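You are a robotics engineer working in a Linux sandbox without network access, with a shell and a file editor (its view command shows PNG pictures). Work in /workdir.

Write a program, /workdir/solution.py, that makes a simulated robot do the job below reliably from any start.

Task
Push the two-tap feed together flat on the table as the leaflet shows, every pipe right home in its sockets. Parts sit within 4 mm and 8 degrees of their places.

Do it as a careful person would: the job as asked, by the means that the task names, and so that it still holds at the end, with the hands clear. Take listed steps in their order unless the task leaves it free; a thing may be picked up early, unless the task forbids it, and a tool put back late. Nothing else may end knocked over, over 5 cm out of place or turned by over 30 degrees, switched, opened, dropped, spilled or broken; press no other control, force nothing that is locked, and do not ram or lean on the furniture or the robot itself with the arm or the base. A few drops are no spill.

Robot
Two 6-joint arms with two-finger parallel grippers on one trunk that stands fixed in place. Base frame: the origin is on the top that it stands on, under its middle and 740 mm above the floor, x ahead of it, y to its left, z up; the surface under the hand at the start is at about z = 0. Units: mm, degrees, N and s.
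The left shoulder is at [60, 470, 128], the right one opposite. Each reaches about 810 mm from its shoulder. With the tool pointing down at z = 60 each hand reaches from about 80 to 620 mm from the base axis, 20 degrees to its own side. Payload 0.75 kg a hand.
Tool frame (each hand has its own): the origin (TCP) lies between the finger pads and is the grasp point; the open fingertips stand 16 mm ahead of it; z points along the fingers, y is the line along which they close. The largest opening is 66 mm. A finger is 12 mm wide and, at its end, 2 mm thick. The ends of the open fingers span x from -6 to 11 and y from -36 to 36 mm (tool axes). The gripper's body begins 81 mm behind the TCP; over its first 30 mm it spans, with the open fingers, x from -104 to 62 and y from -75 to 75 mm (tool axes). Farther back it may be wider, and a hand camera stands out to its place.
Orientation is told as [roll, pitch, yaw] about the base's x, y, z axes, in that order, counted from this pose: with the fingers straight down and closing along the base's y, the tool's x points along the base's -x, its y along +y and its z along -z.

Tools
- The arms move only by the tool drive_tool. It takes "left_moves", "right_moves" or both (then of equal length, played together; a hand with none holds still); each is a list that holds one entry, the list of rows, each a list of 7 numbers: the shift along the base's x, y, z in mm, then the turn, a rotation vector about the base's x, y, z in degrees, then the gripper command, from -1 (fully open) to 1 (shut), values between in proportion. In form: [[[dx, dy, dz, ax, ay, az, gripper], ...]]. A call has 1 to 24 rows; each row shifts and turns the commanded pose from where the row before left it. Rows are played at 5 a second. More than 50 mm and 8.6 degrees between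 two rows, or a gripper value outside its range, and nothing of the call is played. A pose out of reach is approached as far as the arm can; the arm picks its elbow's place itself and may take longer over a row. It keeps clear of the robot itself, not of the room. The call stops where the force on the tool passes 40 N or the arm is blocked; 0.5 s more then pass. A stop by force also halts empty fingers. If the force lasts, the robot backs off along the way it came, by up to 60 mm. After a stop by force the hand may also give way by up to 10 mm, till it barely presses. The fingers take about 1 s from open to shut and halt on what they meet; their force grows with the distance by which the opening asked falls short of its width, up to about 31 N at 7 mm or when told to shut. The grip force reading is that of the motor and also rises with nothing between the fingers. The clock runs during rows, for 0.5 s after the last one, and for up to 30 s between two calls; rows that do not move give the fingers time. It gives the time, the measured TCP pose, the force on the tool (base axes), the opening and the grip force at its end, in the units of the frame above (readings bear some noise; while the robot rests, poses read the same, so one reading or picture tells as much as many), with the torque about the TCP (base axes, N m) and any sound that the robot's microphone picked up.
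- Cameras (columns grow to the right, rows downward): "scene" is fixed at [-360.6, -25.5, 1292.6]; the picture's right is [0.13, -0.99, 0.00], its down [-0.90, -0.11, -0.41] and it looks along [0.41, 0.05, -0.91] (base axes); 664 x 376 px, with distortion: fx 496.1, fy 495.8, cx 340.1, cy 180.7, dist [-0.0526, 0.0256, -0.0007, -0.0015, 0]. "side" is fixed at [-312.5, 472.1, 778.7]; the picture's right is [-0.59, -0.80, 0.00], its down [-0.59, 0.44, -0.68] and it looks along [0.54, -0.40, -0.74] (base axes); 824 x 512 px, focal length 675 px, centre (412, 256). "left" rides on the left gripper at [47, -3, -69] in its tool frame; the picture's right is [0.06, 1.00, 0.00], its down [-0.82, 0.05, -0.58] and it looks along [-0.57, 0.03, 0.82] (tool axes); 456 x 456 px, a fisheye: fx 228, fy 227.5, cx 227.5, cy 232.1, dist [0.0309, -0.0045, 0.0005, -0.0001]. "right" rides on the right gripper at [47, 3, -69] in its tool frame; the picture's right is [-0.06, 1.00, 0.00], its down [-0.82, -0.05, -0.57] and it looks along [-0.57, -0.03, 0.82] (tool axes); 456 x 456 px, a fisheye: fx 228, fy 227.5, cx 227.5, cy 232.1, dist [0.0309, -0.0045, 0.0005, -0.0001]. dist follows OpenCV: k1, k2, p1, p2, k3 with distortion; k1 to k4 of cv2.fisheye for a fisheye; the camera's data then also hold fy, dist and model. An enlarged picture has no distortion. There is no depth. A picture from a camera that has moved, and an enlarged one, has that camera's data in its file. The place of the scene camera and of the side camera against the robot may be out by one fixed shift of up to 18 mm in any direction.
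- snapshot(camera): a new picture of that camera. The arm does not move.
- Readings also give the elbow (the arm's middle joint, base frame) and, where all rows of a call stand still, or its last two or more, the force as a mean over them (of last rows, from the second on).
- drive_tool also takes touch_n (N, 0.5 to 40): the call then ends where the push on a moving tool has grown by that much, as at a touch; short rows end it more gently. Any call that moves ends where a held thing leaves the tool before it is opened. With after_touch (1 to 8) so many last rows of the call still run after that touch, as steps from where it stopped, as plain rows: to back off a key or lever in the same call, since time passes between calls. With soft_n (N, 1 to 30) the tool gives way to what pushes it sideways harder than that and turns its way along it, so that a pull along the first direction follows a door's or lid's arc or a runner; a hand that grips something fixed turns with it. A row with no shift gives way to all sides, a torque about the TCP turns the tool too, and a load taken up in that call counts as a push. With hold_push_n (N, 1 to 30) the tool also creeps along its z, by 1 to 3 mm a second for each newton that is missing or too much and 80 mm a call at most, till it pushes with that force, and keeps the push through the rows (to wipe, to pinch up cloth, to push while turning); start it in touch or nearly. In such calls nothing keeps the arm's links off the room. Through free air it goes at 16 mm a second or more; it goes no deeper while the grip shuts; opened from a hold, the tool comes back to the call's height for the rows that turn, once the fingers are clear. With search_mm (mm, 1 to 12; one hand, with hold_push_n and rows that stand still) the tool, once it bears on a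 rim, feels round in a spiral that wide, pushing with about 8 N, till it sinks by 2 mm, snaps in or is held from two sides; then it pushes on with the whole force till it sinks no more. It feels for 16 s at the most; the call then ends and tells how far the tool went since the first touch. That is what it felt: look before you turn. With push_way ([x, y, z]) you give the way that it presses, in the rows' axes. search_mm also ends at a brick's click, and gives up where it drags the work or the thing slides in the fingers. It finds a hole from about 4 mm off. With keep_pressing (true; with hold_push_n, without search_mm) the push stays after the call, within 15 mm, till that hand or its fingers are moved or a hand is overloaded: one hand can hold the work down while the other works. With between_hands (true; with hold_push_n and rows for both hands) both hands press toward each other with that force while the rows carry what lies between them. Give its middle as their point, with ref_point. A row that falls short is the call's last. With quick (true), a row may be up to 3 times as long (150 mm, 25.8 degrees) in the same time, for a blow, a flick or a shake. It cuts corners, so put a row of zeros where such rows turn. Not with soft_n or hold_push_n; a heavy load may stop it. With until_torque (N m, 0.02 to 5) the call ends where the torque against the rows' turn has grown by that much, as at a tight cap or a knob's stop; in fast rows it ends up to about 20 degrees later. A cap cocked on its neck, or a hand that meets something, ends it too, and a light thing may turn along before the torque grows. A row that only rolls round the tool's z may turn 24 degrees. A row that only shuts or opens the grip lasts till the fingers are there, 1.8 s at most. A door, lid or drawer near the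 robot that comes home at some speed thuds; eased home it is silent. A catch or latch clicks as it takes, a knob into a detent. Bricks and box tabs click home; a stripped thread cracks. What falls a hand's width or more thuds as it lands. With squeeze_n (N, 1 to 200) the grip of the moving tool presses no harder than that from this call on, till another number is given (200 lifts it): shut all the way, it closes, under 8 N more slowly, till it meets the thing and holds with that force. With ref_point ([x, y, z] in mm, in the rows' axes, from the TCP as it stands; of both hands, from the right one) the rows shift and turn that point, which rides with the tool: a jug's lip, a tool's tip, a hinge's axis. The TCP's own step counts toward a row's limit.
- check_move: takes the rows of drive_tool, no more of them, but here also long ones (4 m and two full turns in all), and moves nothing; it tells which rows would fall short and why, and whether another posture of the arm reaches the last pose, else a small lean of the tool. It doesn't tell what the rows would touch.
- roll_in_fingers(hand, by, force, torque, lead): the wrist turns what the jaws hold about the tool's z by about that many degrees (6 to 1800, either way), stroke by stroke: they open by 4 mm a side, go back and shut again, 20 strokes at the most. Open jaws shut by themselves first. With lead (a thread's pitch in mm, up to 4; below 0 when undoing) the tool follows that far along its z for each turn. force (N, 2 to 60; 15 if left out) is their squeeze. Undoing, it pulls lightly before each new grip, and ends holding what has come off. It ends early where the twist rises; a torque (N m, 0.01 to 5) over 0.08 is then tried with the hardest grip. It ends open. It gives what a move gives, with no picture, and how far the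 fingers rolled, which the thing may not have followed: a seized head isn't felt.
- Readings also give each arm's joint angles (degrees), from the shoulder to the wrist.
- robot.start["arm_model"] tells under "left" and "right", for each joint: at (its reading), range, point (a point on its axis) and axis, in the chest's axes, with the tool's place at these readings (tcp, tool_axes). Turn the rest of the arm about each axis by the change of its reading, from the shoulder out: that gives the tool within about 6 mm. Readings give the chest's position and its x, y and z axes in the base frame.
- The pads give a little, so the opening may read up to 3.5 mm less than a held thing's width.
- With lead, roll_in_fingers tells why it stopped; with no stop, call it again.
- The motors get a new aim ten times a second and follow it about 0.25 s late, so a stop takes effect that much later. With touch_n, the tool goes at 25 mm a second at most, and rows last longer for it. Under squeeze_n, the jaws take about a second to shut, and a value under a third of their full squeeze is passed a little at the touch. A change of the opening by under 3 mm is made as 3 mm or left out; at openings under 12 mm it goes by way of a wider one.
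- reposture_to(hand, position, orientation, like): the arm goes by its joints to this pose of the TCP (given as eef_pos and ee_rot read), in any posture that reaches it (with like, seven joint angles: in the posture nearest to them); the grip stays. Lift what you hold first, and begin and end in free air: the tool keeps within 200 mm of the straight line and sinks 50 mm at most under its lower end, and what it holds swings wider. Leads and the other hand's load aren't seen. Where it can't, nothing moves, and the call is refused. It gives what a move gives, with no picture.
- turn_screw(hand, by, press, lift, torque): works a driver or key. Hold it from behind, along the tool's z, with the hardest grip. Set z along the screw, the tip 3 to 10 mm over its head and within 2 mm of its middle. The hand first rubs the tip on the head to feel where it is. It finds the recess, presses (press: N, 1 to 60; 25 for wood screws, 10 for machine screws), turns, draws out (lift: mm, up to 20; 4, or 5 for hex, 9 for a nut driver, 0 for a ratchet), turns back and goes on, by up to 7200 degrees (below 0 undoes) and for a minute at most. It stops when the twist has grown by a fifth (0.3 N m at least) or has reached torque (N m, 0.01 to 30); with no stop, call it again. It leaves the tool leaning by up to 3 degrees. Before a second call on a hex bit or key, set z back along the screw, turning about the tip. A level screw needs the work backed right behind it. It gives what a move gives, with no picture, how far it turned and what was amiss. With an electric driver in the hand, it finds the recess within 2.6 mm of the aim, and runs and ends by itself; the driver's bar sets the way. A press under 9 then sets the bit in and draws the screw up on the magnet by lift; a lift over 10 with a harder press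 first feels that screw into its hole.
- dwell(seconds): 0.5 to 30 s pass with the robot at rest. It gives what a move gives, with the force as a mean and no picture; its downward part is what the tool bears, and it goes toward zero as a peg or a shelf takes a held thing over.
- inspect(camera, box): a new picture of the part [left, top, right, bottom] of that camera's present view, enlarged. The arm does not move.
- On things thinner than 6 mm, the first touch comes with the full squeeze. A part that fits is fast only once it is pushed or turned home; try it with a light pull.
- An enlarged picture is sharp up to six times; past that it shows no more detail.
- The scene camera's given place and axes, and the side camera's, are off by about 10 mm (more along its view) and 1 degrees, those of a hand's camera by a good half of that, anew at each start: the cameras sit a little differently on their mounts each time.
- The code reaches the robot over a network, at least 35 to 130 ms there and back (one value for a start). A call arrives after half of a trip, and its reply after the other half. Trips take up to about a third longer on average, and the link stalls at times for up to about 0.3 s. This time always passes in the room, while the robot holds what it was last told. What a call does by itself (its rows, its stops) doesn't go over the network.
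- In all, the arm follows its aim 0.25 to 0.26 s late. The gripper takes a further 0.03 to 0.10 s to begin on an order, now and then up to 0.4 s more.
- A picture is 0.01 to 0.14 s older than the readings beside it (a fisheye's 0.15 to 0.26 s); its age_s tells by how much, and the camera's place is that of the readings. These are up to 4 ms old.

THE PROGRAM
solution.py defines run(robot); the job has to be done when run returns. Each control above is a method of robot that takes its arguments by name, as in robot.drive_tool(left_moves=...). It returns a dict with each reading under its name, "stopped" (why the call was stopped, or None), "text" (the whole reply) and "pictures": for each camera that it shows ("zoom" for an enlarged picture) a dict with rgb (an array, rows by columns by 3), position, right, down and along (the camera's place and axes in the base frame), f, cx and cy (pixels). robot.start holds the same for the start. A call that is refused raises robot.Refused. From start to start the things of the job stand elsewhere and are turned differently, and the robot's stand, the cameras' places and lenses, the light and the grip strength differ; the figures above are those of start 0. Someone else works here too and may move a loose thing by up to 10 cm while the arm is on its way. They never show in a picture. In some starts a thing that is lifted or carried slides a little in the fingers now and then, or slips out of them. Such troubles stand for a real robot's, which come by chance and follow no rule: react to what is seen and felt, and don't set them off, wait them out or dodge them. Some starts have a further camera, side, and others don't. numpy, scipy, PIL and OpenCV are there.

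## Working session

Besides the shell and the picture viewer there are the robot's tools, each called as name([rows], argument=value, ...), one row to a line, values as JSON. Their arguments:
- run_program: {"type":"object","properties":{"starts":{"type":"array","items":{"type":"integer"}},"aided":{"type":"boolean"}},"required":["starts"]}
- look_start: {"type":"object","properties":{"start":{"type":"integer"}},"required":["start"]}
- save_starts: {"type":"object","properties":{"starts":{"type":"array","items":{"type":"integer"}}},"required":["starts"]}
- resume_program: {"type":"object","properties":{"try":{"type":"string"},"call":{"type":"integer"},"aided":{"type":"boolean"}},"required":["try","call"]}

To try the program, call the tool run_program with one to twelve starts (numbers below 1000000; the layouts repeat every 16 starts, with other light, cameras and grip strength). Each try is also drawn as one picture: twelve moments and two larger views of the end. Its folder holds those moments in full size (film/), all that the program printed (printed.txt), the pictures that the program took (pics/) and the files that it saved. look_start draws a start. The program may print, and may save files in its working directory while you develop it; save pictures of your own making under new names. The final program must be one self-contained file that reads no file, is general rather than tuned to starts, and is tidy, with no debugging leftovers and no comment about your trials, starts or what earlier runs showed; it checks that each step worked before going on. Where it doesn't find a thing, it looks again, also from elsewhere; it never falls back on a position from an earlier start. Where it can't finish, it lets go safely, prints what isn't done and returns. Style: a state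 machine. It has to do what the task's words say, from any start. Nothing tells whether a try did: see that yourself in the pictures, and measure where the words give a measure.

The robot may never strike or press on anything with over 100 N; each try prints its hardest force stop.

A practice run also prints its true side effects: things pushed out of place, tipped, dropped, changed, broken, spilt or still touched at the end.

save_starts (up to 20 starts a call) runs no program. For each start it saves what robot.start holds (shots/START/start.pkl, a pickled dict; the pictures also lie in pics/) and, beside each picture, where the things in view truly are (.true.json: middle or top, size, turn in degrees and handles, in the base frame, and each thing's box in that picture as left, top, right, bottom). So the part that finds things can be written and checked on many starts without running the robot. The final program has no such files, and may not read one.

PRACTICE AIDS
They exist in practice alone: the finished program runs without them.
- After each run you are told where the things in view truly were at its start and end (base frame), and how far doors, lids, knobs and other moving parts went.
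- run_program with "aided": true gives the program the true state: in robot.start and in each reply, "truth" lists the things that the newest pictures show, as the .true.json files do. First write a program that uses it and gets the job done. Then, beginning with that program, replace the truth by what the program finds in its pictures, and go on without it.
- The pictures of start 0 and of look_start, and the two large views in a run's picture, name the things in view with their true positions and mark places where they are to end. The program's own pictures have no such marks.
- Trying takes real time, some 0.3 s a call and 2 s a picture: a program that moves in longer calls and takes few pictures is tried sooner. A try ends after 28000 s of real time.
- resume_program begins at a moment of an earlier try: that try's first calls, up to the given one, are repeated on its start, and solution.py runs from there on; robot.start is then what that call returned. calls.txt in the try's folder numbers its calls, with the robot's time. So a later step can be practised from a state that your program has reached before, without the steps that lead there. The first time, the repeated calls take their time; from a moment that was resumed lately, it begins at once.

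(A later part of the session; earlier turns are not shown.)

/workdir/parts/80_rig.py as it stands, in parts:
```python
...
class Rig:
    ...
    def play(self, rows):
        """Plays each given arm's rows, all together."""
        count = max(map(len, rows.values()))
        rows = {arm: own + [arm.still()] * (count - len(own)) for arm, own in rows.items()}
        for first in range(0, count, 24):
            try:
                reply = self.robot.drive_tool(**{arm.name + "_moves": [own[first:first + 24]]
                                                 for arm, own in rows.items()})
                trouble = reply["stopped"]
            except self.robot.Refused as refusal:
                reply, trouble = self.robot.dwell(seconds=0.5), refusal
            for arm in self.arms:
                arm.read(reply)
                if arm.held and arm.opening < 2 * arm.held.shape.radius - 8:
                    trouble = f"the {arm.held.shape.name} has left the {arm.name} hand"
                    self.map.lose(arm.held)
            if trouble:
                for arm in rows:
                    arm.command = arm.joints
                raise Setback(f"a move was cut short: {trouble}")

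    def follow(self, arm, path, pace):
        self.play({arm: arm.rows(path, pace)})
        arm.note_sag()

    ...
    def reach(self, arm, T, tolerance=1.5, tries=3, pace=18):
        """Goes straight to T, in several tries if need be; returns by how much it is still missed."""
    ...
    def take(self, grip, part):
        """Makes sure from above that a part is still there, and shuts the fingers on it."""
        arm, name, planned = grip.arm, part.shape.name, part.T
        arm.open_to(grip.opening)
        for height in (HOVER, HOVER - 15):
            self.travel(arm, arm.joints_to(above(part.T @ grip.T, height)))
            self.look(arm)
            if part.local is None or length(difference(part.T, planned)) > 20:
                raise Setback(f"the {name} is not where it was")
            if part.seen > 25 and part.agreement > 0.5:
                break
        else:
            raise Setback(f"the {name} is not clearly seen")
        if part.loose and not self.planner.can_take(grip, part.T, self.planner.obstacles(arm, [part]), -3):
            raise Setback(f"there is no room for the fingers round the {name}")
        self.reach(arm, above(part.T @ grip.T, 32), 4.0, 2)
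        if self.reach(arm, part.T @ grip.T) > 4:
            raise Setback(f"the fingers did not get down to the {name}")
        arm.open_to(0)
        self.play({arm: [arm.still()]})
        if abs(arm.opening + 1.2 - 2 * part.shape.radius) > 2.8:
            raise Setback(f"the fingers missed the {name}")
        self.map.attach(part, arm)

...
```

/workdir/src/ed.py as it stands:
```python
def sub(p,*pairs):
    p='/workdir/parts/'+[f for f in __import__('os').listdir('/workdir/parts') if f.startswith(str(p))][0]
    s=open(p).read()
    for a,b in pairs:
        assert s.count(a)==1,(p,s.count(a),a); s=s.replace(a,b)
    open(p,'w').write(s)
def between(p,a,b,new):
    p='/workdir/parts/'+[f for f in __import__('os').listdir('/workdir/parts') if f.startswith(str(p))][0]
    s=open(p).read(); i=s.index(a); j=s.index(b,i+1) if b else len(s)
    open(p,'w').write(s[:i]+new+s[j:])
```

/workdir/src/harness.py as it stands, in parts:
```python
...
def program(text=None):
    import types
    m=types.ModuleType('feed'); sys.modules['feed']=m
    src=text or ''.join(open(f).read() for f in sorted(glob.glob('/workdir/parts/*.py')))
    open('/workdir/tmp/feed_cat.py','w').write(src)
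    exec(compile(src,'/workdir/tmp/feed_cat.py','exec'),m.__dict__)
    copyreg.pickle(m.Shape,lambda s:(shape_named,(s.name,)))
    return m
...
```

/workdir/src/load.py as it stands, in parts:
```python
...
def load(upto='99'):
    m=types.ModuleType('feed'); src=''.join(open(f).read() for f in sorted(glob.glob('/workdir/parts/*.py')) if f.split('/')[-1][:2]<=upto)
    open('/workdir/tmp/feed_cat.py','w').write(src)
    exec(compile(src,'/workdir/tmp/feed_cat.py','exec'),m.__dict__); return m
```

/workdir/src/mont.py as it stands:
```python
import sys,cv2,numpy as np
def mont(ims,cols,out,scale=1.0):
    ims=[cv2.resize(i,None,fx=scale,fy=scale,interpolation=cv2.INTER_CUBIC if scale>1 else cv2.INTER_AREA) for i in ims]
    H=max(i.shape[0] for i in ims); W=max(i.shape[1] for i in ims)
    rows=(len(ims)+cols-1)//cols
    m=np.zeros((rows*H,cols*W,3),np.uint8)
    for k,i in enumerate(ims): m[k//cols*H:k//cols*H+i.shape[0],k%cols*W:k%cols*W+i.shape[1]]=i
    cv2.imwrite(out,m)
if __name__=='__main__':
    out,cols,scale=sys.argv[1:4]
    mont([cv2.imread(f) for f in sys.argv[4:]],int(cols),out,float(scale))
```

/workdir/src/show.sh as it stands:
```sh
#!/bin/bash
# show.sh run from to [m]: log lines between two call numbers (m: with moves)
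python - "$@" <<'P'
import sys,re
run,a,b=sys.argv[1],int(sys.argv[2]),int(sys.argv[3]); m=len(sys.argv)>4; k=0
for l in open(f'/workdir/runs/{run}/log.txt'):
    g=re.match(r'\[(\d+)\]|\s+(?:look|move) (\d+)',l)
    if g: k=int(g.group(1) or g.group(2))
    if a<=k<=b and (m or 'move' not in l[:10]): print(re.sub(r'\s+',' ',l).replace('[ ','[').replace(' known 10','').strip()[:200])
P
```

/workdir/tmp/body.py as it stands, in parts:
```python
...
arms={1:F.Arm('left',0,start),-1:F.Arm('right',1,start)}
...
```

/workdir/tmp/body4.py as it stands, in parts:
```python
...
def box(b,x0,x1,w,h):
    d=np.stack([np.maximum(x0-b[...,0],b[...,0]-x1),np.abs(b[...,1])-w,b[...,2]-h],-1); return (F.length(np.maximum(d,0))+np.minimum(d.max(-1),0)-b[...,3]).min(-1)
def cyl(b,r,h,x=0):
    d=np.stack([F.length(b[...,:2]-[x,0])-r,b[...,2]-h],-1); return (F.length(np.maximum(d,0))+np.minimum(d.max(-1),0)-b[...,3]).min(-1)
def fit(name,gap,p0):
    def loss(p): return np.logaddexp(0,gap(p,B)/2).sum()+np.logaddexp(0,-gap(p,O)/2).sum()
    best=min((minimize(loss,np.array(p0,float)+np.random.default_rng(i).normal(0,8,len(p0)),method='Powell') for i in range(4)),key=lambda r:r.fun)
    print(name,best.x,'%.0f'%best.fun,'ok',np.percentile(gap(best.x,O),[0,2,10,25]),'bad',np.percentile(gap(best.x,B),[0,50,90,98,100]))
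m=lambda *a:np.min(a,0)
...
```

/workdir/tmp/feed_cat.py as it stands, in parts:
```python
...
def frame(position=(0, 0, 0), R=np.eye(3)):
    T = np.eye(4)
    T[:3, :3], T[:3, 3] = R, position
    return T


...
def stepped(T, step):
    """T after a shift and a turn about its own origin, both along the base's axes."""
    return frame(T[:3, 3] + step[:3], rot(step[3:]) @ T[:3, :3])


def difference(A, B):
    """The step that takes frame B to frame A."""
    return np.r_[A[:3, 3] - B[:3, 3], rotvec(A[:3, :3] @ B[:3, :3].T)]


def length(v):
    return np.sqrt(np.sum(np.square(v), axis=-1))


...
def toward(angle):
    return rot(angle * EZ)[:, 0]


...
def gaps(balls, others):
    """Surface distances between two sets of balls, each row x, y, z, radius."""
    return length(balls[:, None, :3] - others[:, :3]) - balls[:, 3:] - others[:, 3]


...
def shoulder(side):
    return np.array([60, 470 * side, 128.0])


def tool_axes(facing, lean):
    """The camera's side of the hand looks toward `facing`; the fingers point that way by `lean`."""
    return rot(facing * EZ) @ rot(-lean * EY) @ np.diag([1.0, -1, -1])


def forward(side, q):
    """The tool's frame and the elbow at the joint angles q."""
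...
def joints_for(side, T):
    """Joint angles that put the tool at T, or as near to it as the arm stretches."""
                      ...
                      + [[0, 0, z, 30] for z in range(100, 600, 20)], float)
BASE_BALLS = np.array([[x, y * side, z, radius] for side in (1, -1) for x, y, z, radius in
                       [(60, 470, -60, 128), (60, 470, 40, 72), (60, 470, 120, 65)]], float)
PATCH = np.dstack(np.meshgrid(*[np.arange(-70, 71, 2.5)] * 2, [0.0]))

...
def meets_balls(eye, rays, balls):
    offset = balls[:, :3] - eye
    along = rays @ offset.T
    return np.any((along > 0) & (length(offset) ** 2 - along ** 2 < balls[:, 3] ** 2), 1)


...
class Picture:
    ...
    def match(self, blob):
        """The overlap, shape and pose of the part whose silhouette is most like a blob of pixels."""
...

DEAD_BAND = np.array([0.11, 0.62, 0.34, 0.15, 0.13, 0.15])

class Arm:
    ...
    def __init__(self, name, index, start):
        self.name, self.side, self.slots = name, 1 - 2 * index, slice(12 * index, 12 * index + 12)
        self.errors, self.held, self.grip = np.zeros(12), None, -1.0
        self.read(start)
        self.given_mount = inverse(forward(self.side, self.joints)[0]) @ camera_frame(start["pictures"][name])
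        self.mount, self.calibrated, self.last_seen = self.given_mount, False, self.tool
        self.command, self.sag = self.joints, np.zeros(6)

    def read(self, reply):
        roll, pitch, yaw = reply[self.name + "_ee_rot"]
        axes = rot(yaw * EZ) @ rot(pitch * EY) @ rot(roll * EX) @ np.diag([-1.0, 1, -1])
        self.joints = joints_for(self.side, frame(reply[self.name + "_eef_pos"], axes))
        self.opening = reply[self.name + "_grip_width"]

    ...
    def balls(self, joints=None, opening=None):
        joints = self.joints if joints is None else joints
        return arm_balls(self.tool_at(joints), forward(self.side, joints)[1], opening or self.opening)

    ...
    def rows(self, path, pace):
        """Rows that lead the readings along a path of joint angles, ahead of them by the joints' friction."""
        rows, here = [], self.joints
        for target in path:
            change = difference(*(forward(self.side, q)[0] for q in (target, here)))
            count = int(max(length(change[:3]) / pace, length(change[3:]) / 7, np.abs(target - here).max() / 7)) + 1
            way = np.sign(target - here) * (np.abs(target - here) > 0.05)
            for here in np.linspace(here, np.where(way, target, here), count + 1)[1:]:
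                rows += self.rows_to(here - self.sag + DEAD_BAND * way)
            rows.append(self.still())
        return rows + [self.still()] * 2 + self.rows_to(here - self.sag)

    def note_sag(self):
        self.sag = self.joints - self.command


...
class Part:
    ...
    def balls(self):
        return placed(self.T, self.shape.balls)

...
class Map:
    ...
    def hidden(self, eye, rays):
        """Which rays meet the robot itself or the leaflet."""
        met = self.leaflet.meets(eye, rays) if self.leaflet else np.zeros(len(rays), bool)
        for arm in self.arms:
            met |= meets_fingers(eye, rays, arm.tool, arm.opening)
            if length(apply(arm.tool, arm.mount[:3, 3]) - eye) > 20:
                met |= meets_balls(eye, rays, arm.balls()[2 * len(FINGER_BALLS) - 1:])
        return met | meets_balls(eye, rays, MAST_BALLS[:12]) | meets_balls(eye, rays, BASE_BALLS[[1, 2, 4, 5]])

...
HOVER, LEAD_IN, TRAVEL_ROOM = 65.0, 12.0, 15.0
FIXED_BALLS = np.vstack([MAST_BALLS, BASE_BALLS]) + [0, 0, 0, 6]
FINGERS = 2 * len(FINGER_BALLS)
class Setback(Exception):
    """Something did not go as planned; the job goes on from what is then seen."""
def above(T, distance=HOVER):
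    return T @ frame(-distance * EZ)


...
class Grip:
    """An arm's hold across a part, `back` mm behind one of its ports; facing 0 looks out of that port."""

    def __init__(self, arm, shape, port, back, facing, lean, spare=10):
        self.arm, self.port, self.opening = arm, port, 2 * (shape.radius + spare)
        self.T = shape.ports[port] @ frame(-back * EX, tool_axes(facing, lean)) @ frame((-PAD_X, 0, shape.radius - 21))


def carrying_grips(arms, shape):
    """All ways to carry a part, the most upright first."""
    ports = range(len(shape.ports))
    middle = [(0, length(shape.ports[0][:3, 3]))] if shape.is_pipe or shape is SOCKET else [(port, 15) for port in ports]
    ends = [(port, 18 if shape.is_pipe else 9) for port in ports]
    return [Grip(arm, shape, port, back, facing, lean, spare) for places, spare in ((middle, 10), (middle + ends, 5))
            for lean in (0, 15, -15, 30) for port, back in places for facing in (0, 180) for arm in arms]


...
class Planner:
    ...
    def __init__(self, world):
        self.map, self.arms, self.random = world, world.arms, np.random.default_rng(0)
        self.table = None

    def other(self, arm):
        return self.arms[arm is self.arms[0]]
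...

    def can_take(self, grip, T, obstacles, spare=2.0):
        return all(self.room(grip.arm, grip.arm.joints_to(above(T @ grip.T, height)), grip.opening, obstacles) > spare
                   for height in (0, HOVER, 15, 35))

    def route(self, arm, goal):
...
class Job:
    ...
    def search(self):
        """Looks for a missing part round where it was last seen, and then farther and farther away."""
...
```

```bash
cd /workdir; sed -i '/^fit(/d' tmp/body4.py; cat >> tmp/body4.py <<'E'
fit('2box+cyl',lambda p,b:m(box(b,-p[0],p[1],p[2],p[3]),box(b,p[4],0,p[5],p[6]),cyl(b,*p[7:9])),[102,102,102,70,-200,66,84,66,170])
def turned(b,a):
    b=b.copy(); c,s=np.cos(a),np.sin(a); b[...,:2]=b[...,:2]@np.array([[c,s],[-s,c]]); return b
E
OMP_NUM_THREADS=1 python tmp/body4.py
```

```text
2box+cyl [  70.   94.   98.   71. -177.   66.   84.   69.  172.] 690 ok [-16.  -9.  -2.   3.] bad [-19.  -2.  10.  14.  17.]
```

```bash
cd /workdir; cat > tmp/band.py <<'E'
import sys,pickle; sys.path.insert(0,'src'); import harness,numpy as np
np.set_printoptions(precision=2,suppress=True,linewidth=200)
F=harness.program()
for run in sys.argv[1:]:
  start,log=pickle.load(open(f'runs/{run}/rec.pkl','rb'))
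  for i,n in enumerate(('left','right')):
    a=F.Arm(n,i,start); last=np.zeros(6); E=[]
    for name,kw,r in log:
        if name!='drive_tool': continue
        q0=a.joints; a.read(r)
        if n+'_moves' not in kw: continue
        rows=np.array(kw[n+'_moves'][0]); T=F.forward(a.side,q0)[0]
        if not rows[:,:6].any(): continue
        for row in rows: T=F.stepped(T,row[:6])
        t=F.joints_for(a.side,T); way=np.sign(t-q0)*(np.abs(t-q0)>.05); d=F.difference(T,F.forward(a.side,q0)[0])
        if 3<len(rows)<9 and F.length(d[:3])<14 and T[2,3]<40 and np.abs(r[n+'_contact_force']).max()<4: E.append(np.c_[(a.joints-t)*way,way*last,np.abs(t-q0)])
        last=np.where(way,way,last)
    E=np.array(E); f=lambda s,fn:np.array([fn(E[E[:,j,1]==s,j,0]) for j in range(6)])
    print(run,n,len(E),'rev',f(-1,np.median),'sd',f(-1,np.std),'same',f(1,np.median),'sd',f(1,np.std))
E
python tmp/band.py 018_start0 018_start1 018_start9 018_start12 2>&1 | grep -v Warn
```

```text
018_start0 left 46 rev [-0.08  0.09 -0.03  0.16  0.13 -0.06] sd [0.18 0.19 0.27 0.64 0.26 1.04] same [-0.07  0.03 -0.05  0.02  0.05 -0.07] sd [0.22 0.14 0.19 0.63 0.23 0.88]
018_start0 right 40 rev [-0.16 -0.16  0.05 -0.1   0.08 -0.1 ] sd [0.04 0.16 0.18 0.21 0.18 0.51] same [-0.07 -0.02 -0.02  0.09  0.04  0.14] sd [0.13 0.14 0.15 0.38 0.16 0.36]
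018_start1 left 12 rev [-0.12  0.29 -0.08 -0.23  0.06 -0.59] sd [0.04 0.12 0.13 0.21 0.2  0.68] same [ 0.01  0.14 -0.03  0.11 -0.01  0.46] sd [0.1  0.23 0.12 0.48 0.07 0.48]
018_start1 right 5 rev [ 0.11  0.24  0.08  0.16  0.1  -0.09] sd [0.   0.   0.12 0.1  0.23 0.  ] same [-0.07  0.11  0.35  0.34 -0.14  0.26] sd [0.14 0.22 0.17 0.44 0.   0.48]
018_start9 left 42 rev [-0.13  0.02 -0.07  0.31  0.16 -0.13] sd [0.2  0.14 0.19 0.32 0.17 0.43] same [-0.03  0.08 -0.01  0.    0.06  0.05] sd [0.18 0.16 0.15 0.41 0.16 0.57]
018_start9 right 33 rev [-0.08  0.07 -0.05  0.02 -0.03  0.2 ] sd [0.12 0.18 0.13 0.22 0.22 0.32] same [-0.02  0.05 -0.03 -0.02  0.07  0.06] sd [0.16 0.24 0.31 0.51 0.19 0.67]
018_start12 left 75 rev [-0.06 -0.01  0.05 -0.03  0.07  0.06] sd [0.26 0.12 0.25 0.52 0.2  0.55] same [-0.02  0.   -0.04 -0.01  0.01  0.07] sd [0.13 0.16 0.14 0.48 0.17 0.5 ]
018_start12 right 45 rev [-0.07  0.03  0.03  0.01  0.03  0.14] sd [0.13 0.23 0.23 0.33 0.26 0.43] same [-0.06 -0.03  0.05 -0.03  0.02 -0.14] sd [0.17 0.13 0.17 0.27 0.2  0.41]
```

```bash
cd /workdir; cat > tmp/e7.py <<'E'
import sys; sys.path.insert(0,'src')
from ed import *
sub(40,("""BASE_BALLS = np.array([[x, y * side, z, radius] for side in (1, -1) for x, y, z, radius in
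                       [(60, 470, -60, 128), (60, 470, 40, 72), (60, 470, 120, 65)]], float)
""","""COLUMN_BALLS = np.array([[*shoulder(side)[:2], z, 68] for side in (1, -1) for z in (70, 125)])
PLINTH_BALLS = np.array([[*(shoulder(side)[:2] + spot[:2]), z, radius] for side in (1, -1) for spot, z, radius in
                         [(88 * toward(angle), 42, 33) for angle in range(15, 360, 30)]
                         + [((x, y), 50, 42) for x in (-105, -162) for y in (-38, 38)]])
"""))
sub(60,("meets_balls(eye, rays, BASE_BALLS[[1, 2, 4, 5]])","meets_balls(eye, rays, COLUMN_BALLS)"))
sub(70,("np.vstack([MAST_BALLS, BASE_BALLS]) + [0, 0, 0, 6]","np.vstack([MAST_BALLS, COLUMN_BALLS, PLINTH_BALLS]) + [0, 0, 0, 6]"),
("""    \"\"\"An arm's hold across a part, `back` mm behind one of its ports; facing 0 looks out of that port.\"\"\"

    def __init__(self, arm, shape, port, back, facing, lean, spare=10):
        self.arm, self.port, self.opening = arm, port, 2 * (shape.radius + spare)
        self.T = shape.ports[port] @ frame(-back * EX, tool_axes(facing, lean)) @ frame((-PAD_X, 0, shape.radius - 21))
""","""    \"\"\"An arm's hold across a part, `back` mm behind one of its ports; facing 0 looks out of that port.\"\"\"

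    def __init__(self, arm, shape, port, back, facing, lean, spare=10, roll=0):
        self.arm, self.port, self.opening = arm, port, 2 * (shape.radius + spare)
        self.T = (shape.ports[port] @ frame(-back * EX, rot(roll * EX) @ tool_axes(facing, lean))
                  @ frame((-PAD_X, 0, shape.radius - 21 - abs(roll) / 7)))
"""),
("""    return [Grip(arm, shape, port, back, facing, lean, spare) for places, spare in ((middle, 10), (middle + ends, 5))
            for lean in (0, 15, -15, 30) for port, back in places for facing in (0, 180) for arm in arms]
""","""    kinds = [(middle, 10, 0), (middle + ends, 5, 0)] + [(middle + ends, 5, roll) for roll in (12, -12, 22, -22)]
    return [Grip(arm, shape, port, back, facing, lean, spare, roll) for places, spare, roll in kinds
            for lean in (0, 15, -15, 30) for port, back in places for facing in (0, 180) for arm in arms]
"""),
("""        self.table = None

""","""        self.table, self.shunned = None, []

"""),
("""    def can_take(self, grip, T, obstacles, spare=2.0):
        return all(""","""    def can_take(self, grip, T, obstacles, spare=2.0):
        if any(arm is grip.arm and length(difference(T @ grip.T, pose)) < 8 for arm, pose in self.shunned):
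            return False
        return all("""))
sub(80,("""                trouble = reply["stopped"]
""","""                trouble = reply["stopped"] or next((key for key in reply if "out of reach" in key), None)
"""),
("""        self.reach(arm, above(part.T @ grip.T, 32), 4.0, 2)
        if self.reach(arm, part.T @ grip.T) > 4:
            raise Setback(f"the fingers did not get down to the {name}")
""","""        self.planner.shunned.append((arm, part.T @ grip.T))
        if self.reach(arm, above(part.T @ grip.T, 32), 4.0, 2) > 12 or self.reach(arm, part.T @ grip.T) > 4:
            raise Setback(f"the fingers did not get down to the {name}")
        self.planner.shunned.pop()
"""))
sub(50,("DEAD_BAND = np.array([0.11, 0.62, 0.34, 0.15, 0.13, 0.15])","DEAD_BAND = np.array([0.15, 0.6, 0.34, 0.15, 0.12, 0.15])\nBAND_GAIN = np.array([0.08, 0.2, 0.1, 0, 0, 0])"),
("""        self.command, self.sag = self.joints, np.zeros(6)
""","""        self.command, self.sag, self.band = self.joints, np.zeros(6), DEAD_BAND
        self.way = self.turned = np.zeros(6)
"""),
("""            way = np.sign(target - here) * (np.abs(target - here) > 0.05)
""","""            way = np.sign(target - here) * (np.abs(target - here) > 0.05)
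            self.turned = way * (way * self.way < 0) * (length(change) < 14)
            self.way = np.where(way, way, self.way)
"""),("DEAD_BAND * way","self.band * way"),
("""    def note_sag(self):
        self.sag = self.joints - self.command
""","""    def learn(self):
        \"\"\"Takes the sag from where a move has ended, and the friction from how a short move back has missed.\"\"\"
        miss = self.joints - self.command - self.sag
        self.sag = self.sag + miss
        self.band = np.clip(self.band - BAND_GAIN * self.turned * miss.clip(-0.4, 0.4), 0.4 * DEAD_BAND, 1.5 * DEAD_BAND)
"""))
s=open('parts/80_rig.py').read().replace('note_sag','learn'); open('parts/80_rig.py','w').write(s)
E
python tmp/e7.py; cat > tmp/body6.py <<'E'
import sys; sys.path.insert(0,'tmp')
from body import *
g=lambda L:np.array([F.gaps(arms[s].balls(q,52),F.FIXED_BALLS).min() for s,q in L])
print('ok',np.percentile(g(ok),[0,2,10,25,50]),'bad',np.percentile(g(bad),[0,50,90,98,100]))
E
python tmp/body6.py; (OMP_NUM_THREADS=1 python tmp/mock.py q 0 0 1 2 3 4 5 6 7 > tmp/m1.txt 2>&1 &  OMP_NUM_THREADS=1 python tmp/mock.py q 0 8 9 10 11 12 13 14 15 > tmp/m2.txt 2>&1; wait); cat tmp/m1.txt tmp/m2.txt | cut -c1-200
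```

```text
ok [-17. -12.  -6.  -2.   6.] bad [-22.  -6.   3.   7.  13.]
0 X0 150 carries 5 j2max 55 6s ['The feed is together.']
1 X0 170 carries 9 j2max 54 7s ['The feed is together.']
2 X0 150 carries 9 j2max 55 6s ['The feed is together.']
3 X0 150 carries 8 j2max 54 8s ['The feed is together.']
4 X0 190 carries 7 j2max 52 6s ['The feed is together.']
5 X0 210 carries 9 j2max 57 5s ['The feed is together.']
6 X0 130 carries 7 j2max 49 7s ['The feed is together.']
7 X0 150 carries 7 j2max 53 5s ['The feed is together.']
8 X0 170 carries 9 j2max 54 9s ['The feed is together.']
9 X0 150 carries 9 j2max 54 8s ['The feed is together.']
10 X0 150 carries 12 j2max 54 9s ['The feed is together.']
11 X0 150 carries 8 j2max 54 8s ['The feed is together.']
12 X0 150 carries 5 j2max 54 7s ['The feed is together.']
13 X0 150 carries 7 j2max 54 7s ['The feed is together.']
14 X0 140 carries 6 j2max 54 6s ['The feed is together.']
15 X0 150 carries 9 j2max 54 8s ['The feed is together.']
```

```bash
cd /workdir; grep -n -B3 "Setback" runs/018_start0/log.txt | grep -v "move\|^--" | sed 's/  */ /g' | cut -c1-140 | head -24; grep "NUDGE" runs/018_start0/log.txt runs/018_start12/log.txt | sed 's/  */ /g' | cut -c16-230
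```

```text
199- look 258 l+r seen 17/0.68 depth -0.5 off [ 0.6 0. -1. ] turn [0.5 0. 0.9] z 17.5 par 49/0.70 known 10
200- look 261 l+r seen 14/0.58 depth 0.6 off [ 0.6 0. -0.3] turn [0.2 0. 0.8] z 17.4 par 49/0.68 known 10
201- look 264 l+r seen 13/0.57 depth 0.9 off [0.7 0. 0. ] turn [0.1 0. 0.9] z 17.0 par 46/0.64 known 10
202:Setback: the left elbow does not go on
296- look 384 l seen 34/0.39 err [ 1.8 -2.5 -0. ] known 10
298- look 386 l seen 36/0.42 err [ 1.8 -2.4 -0. ] known 10
299:Setback: the short pipe is not clearly seen
304- look 390 l seen 26/0.29 err [ 1.8 -2.4 -0. ] known 10
306- look 392 l seen 33/0.38 err [ 1.8 -2.4 -0. ] known 10
307:Setback: the short pipe is not clearly seen
312- look 396 l seen 38/0.42 err [ 1.8 -2.5 -0. ] known 10
314- look 398 l seen 41/0.47 err [ 1.8 -2.4 -0. ] known 10
315:Setback: the short pipe is not clearly seen
320- look 401 l seen 39/0.43 err [ 1.9 -2.4 -0. ] known 10
322- look 403 l seen 31/0.35 err [ 1.8 -2.5 -0. ] known 10
323:Setback: the short pipe is not clearly seen
328- look 406 l seen 31/0.34 err [ 1.8 -2.5 -0. ] known 10
330- look 408 l seen 39/0.44 err [ 1.9 -2.5 -0. ] known 10
331:Setback: the short pipe is not clearly seen
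336- look 411 l seen 42/0.47 err [ 1.9 -2.6 -0. ] known 10
338- look 413 l seen 36/0.41 err [ 1.8 -2.6 -0. ] known 10
339:Setback: the short pipe is not clearly seen
344- look 416 l seen 27/0.30 err [ 1.8 -2.6 -0. ] known 10
346- look 418 l seen 34/0.39 err [ 1.9 -2.5 -0. ] known 10
/log.txt:[723] NUDGE left elbow short pipe left (1106s) tee [170.6 1. ] -87.3 le 0.7(-0.7,2.2,-1.2) re 1.7(1.7,1.8,-0.0) ls -0.2(-3.0,2.4,-1.5) rs 10.9(0.9,-9.1,-0.7) bp 1.4(0.1,1.4,0.0)
/log.txt:[751] NUDGE right socket elbow left (1161s) tee [171.4 -0.5] -87.0 le 0.2(-0.2,0.0,-0.5) re 0.2(0.2,-0.4,-0.7) ls 1.1(-1.8,-1.0,-1.4) rs 10.5(-1.4,-10.8,-1.1) bp 1.9(0.0,1.9,0.1)
/log.txt:[778] NUDGE branch pipe socket right (1201s) tee [171.5 -0. ] -87.2 le 0.1(-0.1,-0.3,-0.2) re 0.3(0.3,0.2,-0.4) ls 1.2(-1.3,-1.5,-1.1) rs 0.7(-0.8,-0.5,-0.7) bp 1.9(0.2,1.9,-0.1)
2/log.txt:[653] NUDGE left elbow short pipe right (1115s) tee [169.1 -8.2] -86.0 le 2.0(-2.0,-2.1,1.9) re 0.7(0.7,-0.0,-0.4) ls 2.4(2.1,-4.5,2.8) rs 0.4(-0.1,-0.4,-0.6) bp 1.5(0.2,1.5,-0.2)
2/log.txt:[676] NUDGE right elbow elbow left (1152s) tee [168.8 -11.5] -85.0 le 0.5(-0.5,-0.4,-0.4) re 0.4(0.4,-2.4,-1.9) ls 1.4(-1.8,-1.8,-1.0) rs 0.7(-3.6,-3.1,-2.7) bp 1.6(0.1,1.6,-0.1)
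2/log.txt:[705] NUDGE right elbow elbow right (1213s) tee [168.7 -9.4] -85.5 le -0.2(0.2,-1.0,0.2) re 3.4(3.4,-1.9,-0.8) ls 2.8(0.1,-3.8,-0.4) rs 0.5(1.8,-2.4,-1.1) bp 1.6(0.1,1.6,-0.1)
2/log.txt:[732] NUDGE left elbow elbow right (1267s) tee [168.7 -7.8] -85.9 le -0.3(0.3,-2.0,1.0) re 1.5(1.5,-1.4,-0.0) ls 2.5(2.2,-4.5,0.8) rs 1.2(2.3,-2.7,0.7) bp 1.4(0.2,1.4,-0.1)
2/log.txt:[755] NUDGE right elbow elbow left (1300s) tee [167.8 -10.5] -85.0 le 0.4(-0.4,-0.2,-0.4) re 0.4(0.4,-1.8,-1.0) ls 1.2(-1.6,-1.4,-1.0) rs 2.4(-1.0,-4.2,-0.8) bp 1.8(0.1,1.8,-0.1)
2/log.txt:[781] NUDGE left socket elbow right (1341s) tee [168.2 -9.1] -85.6 le -0.2(0.2,-1.3,0.5) re 1.0(1.0,-1.3,-0.3) ls 2.6(1.0,-3.9,0.1) rs 2.4(0.8,-3.7,-0.2) bp 1.6(0.1,1.6,-0.1)
2/log.txt:[813] NUDGE left socket socket left (1397s) tee [170.1 -10.7] -86.7 le -0.4(0.4,-0.4,0.7) re 0.1(0.1,-0.1,0.1) ls 3.5(1.9,-3.9,0.8) rs 2.4(0.7,-2.4,0.6) bp 1.7(-0.0,1.7,0.1)
2/log.txt:[843] NUDGE left socket socket left (1449s) tee [172. -11.6] -87.9 le -0.2(0.2,-0.6,1.0) re 0.1(0.1,0.1,0.1) ls 2.1(2.4,-2.7,1.5) rs 2.1(1.1,-2.0,0.8) bp 1.8(-0.0,1.8,0.1)
2/log.txt:[873] NUDGE left socket socket left (1505s) tee [173.4 -12.1] -88.7 le -0.3(0.3,-0.6,0.9) re 0.3(0.3,-0.0,0.0) ls 2.0(2.6,-2.6,1.4) rs 2.0(1.1,-2.1,0.8) bp 1.8(-0.0,1.8,0.1)
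2/log.txt:[902] NUDGE right socket socket left (1563s) tee [174.6 -13. ] -89.1 le -0.2(0.2,-0.3,0.6) re 0.4(0.4,-0.4,-0.2) ls 1.5(1.6,-1.9,0.8) rs 2.5(0.6,-2.9,0.3) bp 2.1(0.0,2.1,0.1)
```

```bash
cd /workdir; python src/mont.py tmp/m.png 2 0.6 runs/018_start0/ov/0383_left.jpg runs/018_start0/ov/0395_left.jpg runs/018_start0/ov/0262_left.jpg runs/018_start0/ov/0263_right.jpg; bash src/show.sh 018_start0 205 265 | cut -c1-120
```

```text
look 205 l+r seen 12/0.60 depth 0.4 off [-0.2 0.1 -2.9] turn [0.9 0. -0.3] z 19.9 par 50/0.71
look 208 l+r seen 12/0.63 depth 0.6 off [-0.4 0. -2.3] turn [0.9 0. -0.2] z 19.2 par 57/0.81
look 211 l+r seen 15/0.75 depth 1.0 off [0.1 0. -2.2] turn [0.8 0. -0.3] z 18.7 par 51/0.72
[213] LINE_UP left elbow elbow left (259s)
look 215 l+r seen 21/0.75 depth -9.8 off [2.5 0.1 -2.6] turn [1.3 0. -0.1] z 18.6 par 59/0.67
look 219 l+r seen 20/0.71 depth -2.8 off [-0.8 -0. 1.5] turn [-0.2 -0. -0.4] z 19.0 par 59/0.66
[219] ENTER left elbow elbow left (266s)
look 223 l+r seen 13/0.65 depth 0.4 off [0.4 0. -2.2] turn [0.8 0. -0.1] z 17.9 par 53/0.75
look 226 l+r seen 15/0.62 depth 1.1 off [0.3 0. -1.2] turn [0.2 0. 0.2] z 17.3 par 50/0.70
look 229 l+r seen 14/0.58 depth 1.3 off [0.4 0. -1.2] turn [-0. 0. 0.4] z 17.1 par 50/0.70
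[231] LINE_UP left elbow elbow left (295s)
look 233 l+r seen 14/0.48 depth -8.7 off [3.4 0.1 -1.7] turn [0.4 0. 1.4] z 17.4 par 60/0.68
look 237 l+r seen 14/0.48 depth -3.8 off [-0.4 -0. -0.2] turn [0.2 -0. -0.8] z 17.9 par 69/0.78
[237] ENTER left elbow elbow left (303s)
look 241 l+r seen 16/0.64 depth 0.4 off [-0.6 -0. -1.2] turn [0.6 0. 0.4] z 17.4 par 51/0.72
look 244 l+r seen 20/0.71 depth 1.2 off [-0.6 -0. -0.3] turn [0.4 0. 0.7] z 16.7 par 48/0.68
look 247 l+r seen 11/0.39 depth 1.4 off [-0.4 -0. -0.5] turn [0.3 0. 1.2] z 16.5 par 52/0.74
[249] LINE_UP left elbow elbow left (335s)
look 251 l+r seen 10/0.36 depth -6.3 off [6.4 0.2 -0.7] turn [-0. 0. 1.] z 17.4 par 64/0.73
look 254 l+r seen 15/0.54 depth -3.4 off [-0.7 0. 0.5] turn [0.1 -0. -1.2] z 17.4 par 64/0.72
[254] ENTER left elbow elbow left (343s)
look 258 l+r seen 17/0.68 depth -0.5 off [0.6 0. -1. ] turn [0.5 0. 0.9] z 17.5 par 49/0.70
look 261 l+r seen 14/0.58 depth 0.6 off [0.6 0. -0.3] turn [0.2 0. 0.8] z 17.4 par 49/0.68
look 264 l+r seen 13/0.57 depth 0.9 off [0.7 0. 0. ] turn [0.1 0. 0.9] z 17.0 par 46/0.64
Setback: the left elbow does not go on
[264] RECOVER left elbow elbow left (369s)
```

View /workdir/tmp/m.png

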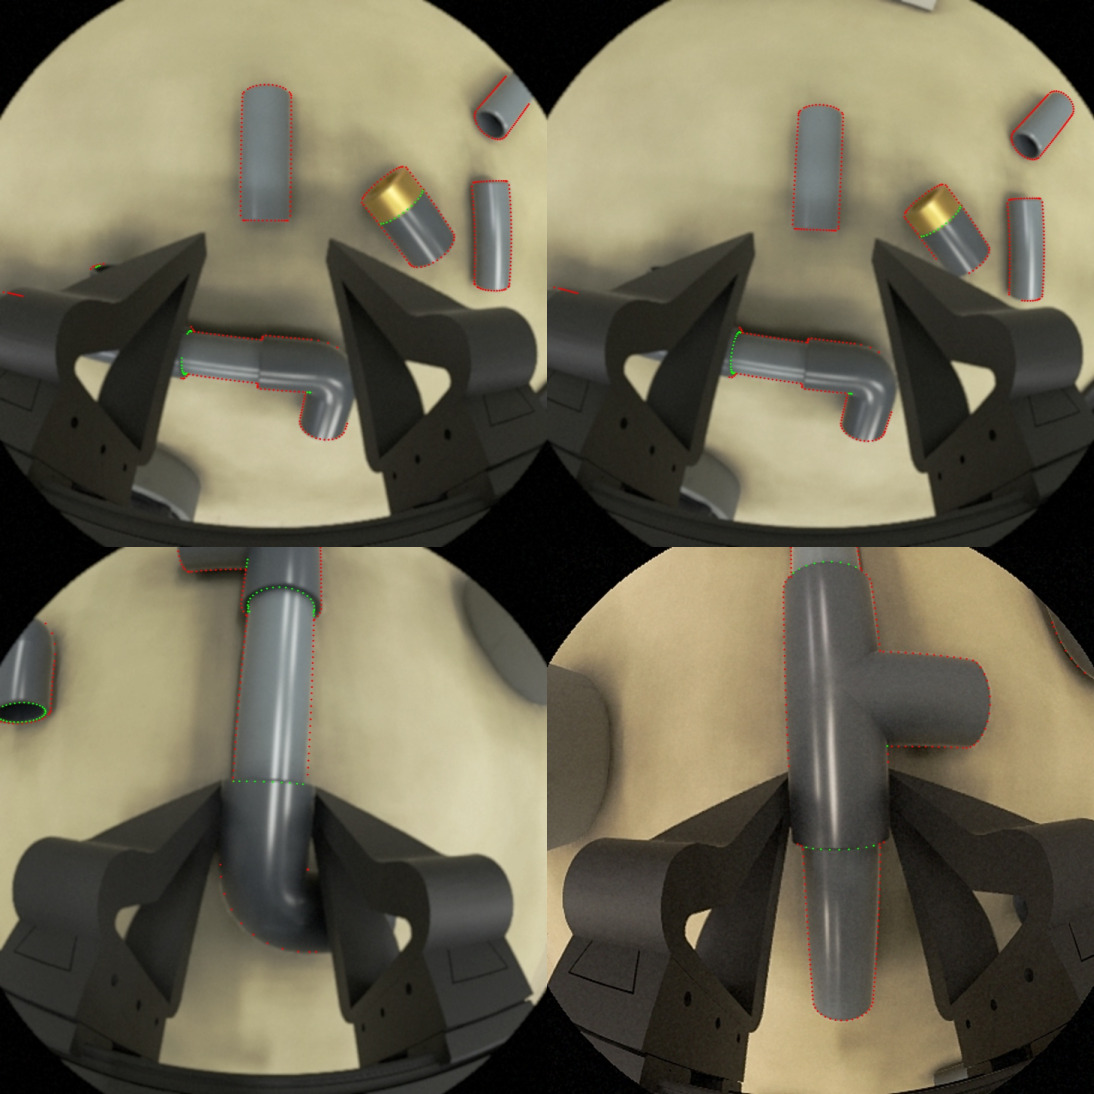

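```bash
cd /workdir; cat > tmp/crop.py <<'E'
"""crop.py run call x0 y0 x1 y1 scale: raw picture part"""
import sys,pickle,cv2,numpy as np
start,log=pickle.load(open(f'runs/{sys.argv[1]}/rec.pkl','rb')); x0,y0,x1,y1,s=map(int,sys.argv[3:8]); out=[]
for k in map(int,sys.argv[2].split(',')):
    r=log[k][2]; im=cv2.imdecode(list(r['pictures'].values())[0]['rgb'],1)[y0:y1,x0:x1,::-1]
    out.append(cv2.resize(((im/255)**.7*255).astype(np.uint8),None,fx=s,fy=s,interpolation=cv2.INTER_CUBIC))
    print(k,[(t['name'],t['centre'],t['yaw']) for t in r.get('truth') or [] if abs(t['centre'][0]-160)<30 and -20<t['centre'][1]<170])
cv2.imwrite('tmp/m.png',np.hstack(out))
E
python tmp/crop.py 018_start0 217,252,262 165 90 285 330 3; bash src/show.sh 018_start0 183 203 m | cut -c1-120;  bash src/show.sh 018_start0 265 310 | cut -c1-120
```

```text
217 [('feed tee', [169.0, 4.0, 19.0], -89.0), ('feed elbow', [133.0, 155.0, 21.0], -179.0), ('long pipe', [152.0, 72.0, 17.0], 2.0)]
252 [('feed tee', [169.0, 3.0, 19.0], -89.0), ('feed elbow', [136.0, 156.0, 18.0], 178.0), ('long pipe', [153.0, 71.0, 16.0], 1.0)]
262 [('feed tee', [172.0, 1.0, 17.0], -89.0), ('feed elbow', [141.0, 150.0, 17.0], 180.0), ('long pipe', [156.0, 69.0, 15.0], 0.0)]
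look 183 r seen 0/0.00 depth -49.6 off [3. -3.2 49.6] turn [3.9 0.1 0.9] z 15.9 par 21/0.84
move 184 r n=1 miss [0.9 0.4 0.8 -0.1 -0.2 0.1] F [0.3 -0.1 -1.2]
move 185 r n=1 miss [1.7 -0.4 0.4 0.1 -0.2 -0.7] F [-0.1 0.5 -0.8]
move 186 r n=1 miss [-0.6 -0.1 0.1 0.1 0. 0.3] F [-0.6 -0.5 -1.3]
look 189 l+r seen 27/0.93 depth -50.5 off [4.5 -3.5 48.3] turn [4.4 0.1 0.9] z 16.3 par 78/0.89
move 190 r n=1 miss [-0.1 -0.1 -1.7 -0.2 -0. 0.1] F [-1.1 0.9 -1.9]
move 191 r n=1 miss [0.9 -0.8 -0. -0.2 -0.1 -0.5] F [1.2 1. -1.8]
move 192 r n=1 miss [-0.6 1.2 0.9 0.4 0. 0. ] F [0.9 2. -1.2]
look 194 l+r seen 27/0.93 depth -49.3 off [4.9 -3.4 44.2] turn [4.2 0.1 0.9] z 20.6 par 70/0.80
move 195 l n=1 miss [2.1 1.8 1.3 0.5 -0.8 0.3] F [0.6 -0.1 -2.5]
move 196 l n=1 miss [0.5 1.5 -1.1 0.1 -0.1 0.4] F [-1.1 -0.2 -2. ]
[196] LINE_UP left elbow elbow left (228s)
look 198 l+r seen 19/0.66 depth -14.3 off [1.5 0.1 -1.9] turn [0. -0. 0.2] z 21.1 par 62/0.70
move 199 l n=1 miss [0.3 0.4 -1. 0.1 -0. -0.1] F [0.2 0.1 -1.7]
look 201 l+r seen 15/0.52 depth -5.2 off [0.7 0. -1.3] turn [0. 0. -0.1] z 21.3 par 55/0.62
[201] ENTER left elbow elbow left (233s)
move 202 l n=1 miss [0.2 -0. 0.2 -0. 0.2 0. ] F [0.2 0.4 -1.3]
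[268] LAY_DOWN left elbow elbow left (378s)
look 271 l seen 20/0.74 err [2. -0.4 3.1]
look 276 l seen 52/0.74 err [1.6 -1.7 -0. ]
[276] DECIDE left elbow elbow left (390s) tee [157.1 0.4] -88.7 llp 0.5(-0.5,0.3,-0.3) rlp 2.4(2.4,-0.3,-0.4)
[276] FETCH left elbow elbow left (390s)
look 277 l seen 59/0.83 err [1.6 -1.6 -0. ]
look 283 l seen 27/0.82 depth -41.8 off [2.5 -2.6 58. ] turn [2.6 0.1 -0.2] z 16.1 par 66/0.88
[283] HOLD left elbow elbow left (400s)
look 285 r seen 0/0.00 depth -41.3 off [2.3 -2.6 57.6] turn [2.6 0.1 -0.2] z 16.1 par 21/0.91
look 290 l+r seen 26/0.79 depth -42.7 off [2.6 -2.8 56.9] turn [2.8 0.1 -1. ] z 16.3 par 74/0.84
look 294 l+r seen 25/0.76 depth -43.2 off [0.8 -2.9 54.5] turn [3. 0.1 -0.8] z 18.1 par 71/0.81
[296] LINE_UP left elbow elbow left (422s)
look 298 l+r seen 15/0.45 depth -12.8 off [2.1 0.1 -1.2] turn [-0.1 -0. -0.2] z 19.0 par 64/0.72
look 302 l+r seen 15/0.45 depth -3.4 off [-0.7 -0. -0.8] turn [-0.1 0. -0.6] z 19.4 par 67/0.76
[302] ENTER left elbow elbow left (430s)
look 306 l+r seen 18/0.67 depth 6.0 off [-0. 0. -1.4] turn [0.4 0. -1. ] z 19.6 par 51/0.80
[306] PUSH left elbow elbow left (438s)
```

View /workdir/tmp/m.png

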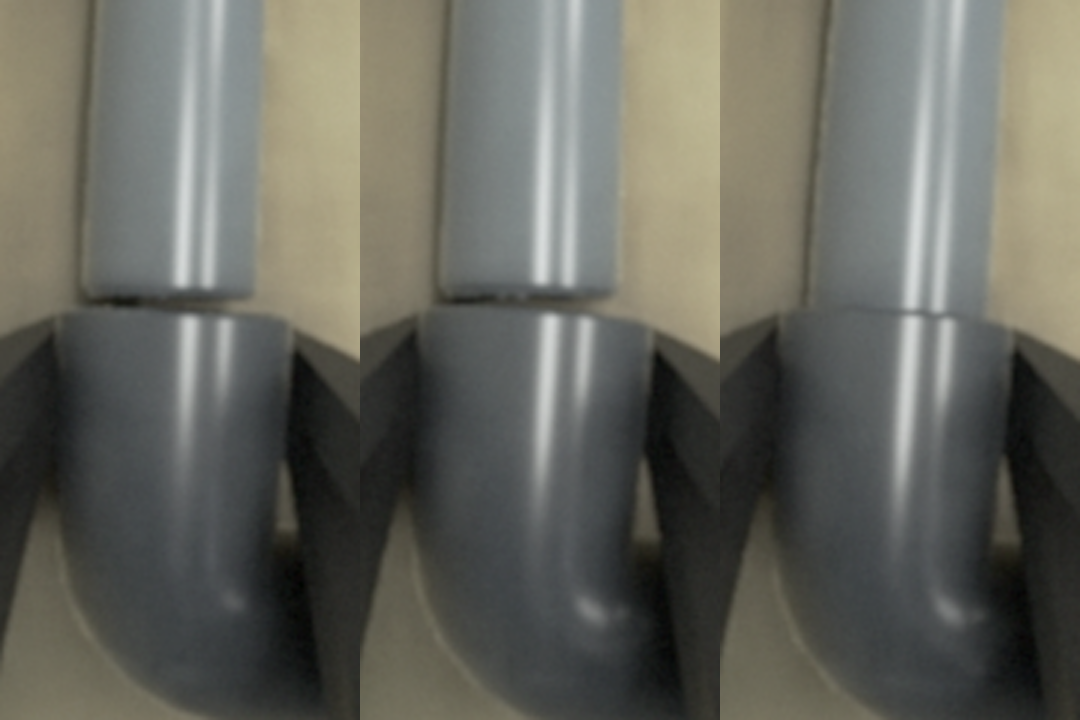

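```bash
cd /workdir; cat > tmp/entries.py <<'E'
import sys,re,collections
for run in sys.argv[1:]:
    st=None; rows=collections.OrderedDict()
    for l in open(f'runs/{run}/log.txt'):
        m=re.match(r'\[(\d+)\] (\w+) (\w+ \w+(?: pipe)?)',l)
        if m: st,name=m.group(2),m.group(3).replace('branch pipe pipe','branch pipe'); continue
        m=re.search(r'look (\d+).*depth (\S+) off \[\s*(\S+)\s+(\S+)\s+(\S+?)\s*\].* z (\S+)',l)
        if m and st in('ENTER','LINE_UP'):
            r=rows.setdefault(name,[0,0,None]); r[st=='ENTER']+=1
            if st=='ENTER' and float(m.group(2))>3.2: r[2]=(int(m.group(1)),float(m.group(5)))
    print(run,' '.join('%s:%d/%d(%s)'%(''.join(w[0] for w in n.split()[:2]),r[0],r[1],r[2] and r[2][1]) for n,r in rows.items()))
E
python tmp/entries.py 017_start4 018_start0 018_start9 018_start12 018_start1
```

```text
017_start4 ll:3/1(-0.7) rl:2/1(0.5) le:3/1(-2.1) re:3/1(-1.4) ls:8/3(-0.4) rs:2/1(0.1) ls:8/3(-0.6) rs:7/3(-0.8) bp:2/1(1.2)
018_start0 ll:2/1(0.4) rl:2/1(0.6) le:10/13(-1.4) re:2/1(0.6) ls:2/2(1.7) rs:2/2(0.1) ls:2/2(-0.4) rs:2/1(0.1) bp:2/1(0.8)
018_start9 ll:2/1(0.3) rl:3/1(1.7) le:4/1(-1.7) re:2/1(0.9) ls:3/2(1.4) rs:2/2(1.1) ls:5/4(0.4)
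018_start12 ll:7/4(-0.3) rl:2/1(0.1) le:3/1(-0.3) re:2/1(-0.3) ls:11/7(1.1) rs:2/3(-0.8) ls:3/2(0.0) rs:2/1(0.3) bp:3/1(0.7)
018_start1 ll:5/3(-1.4)
```

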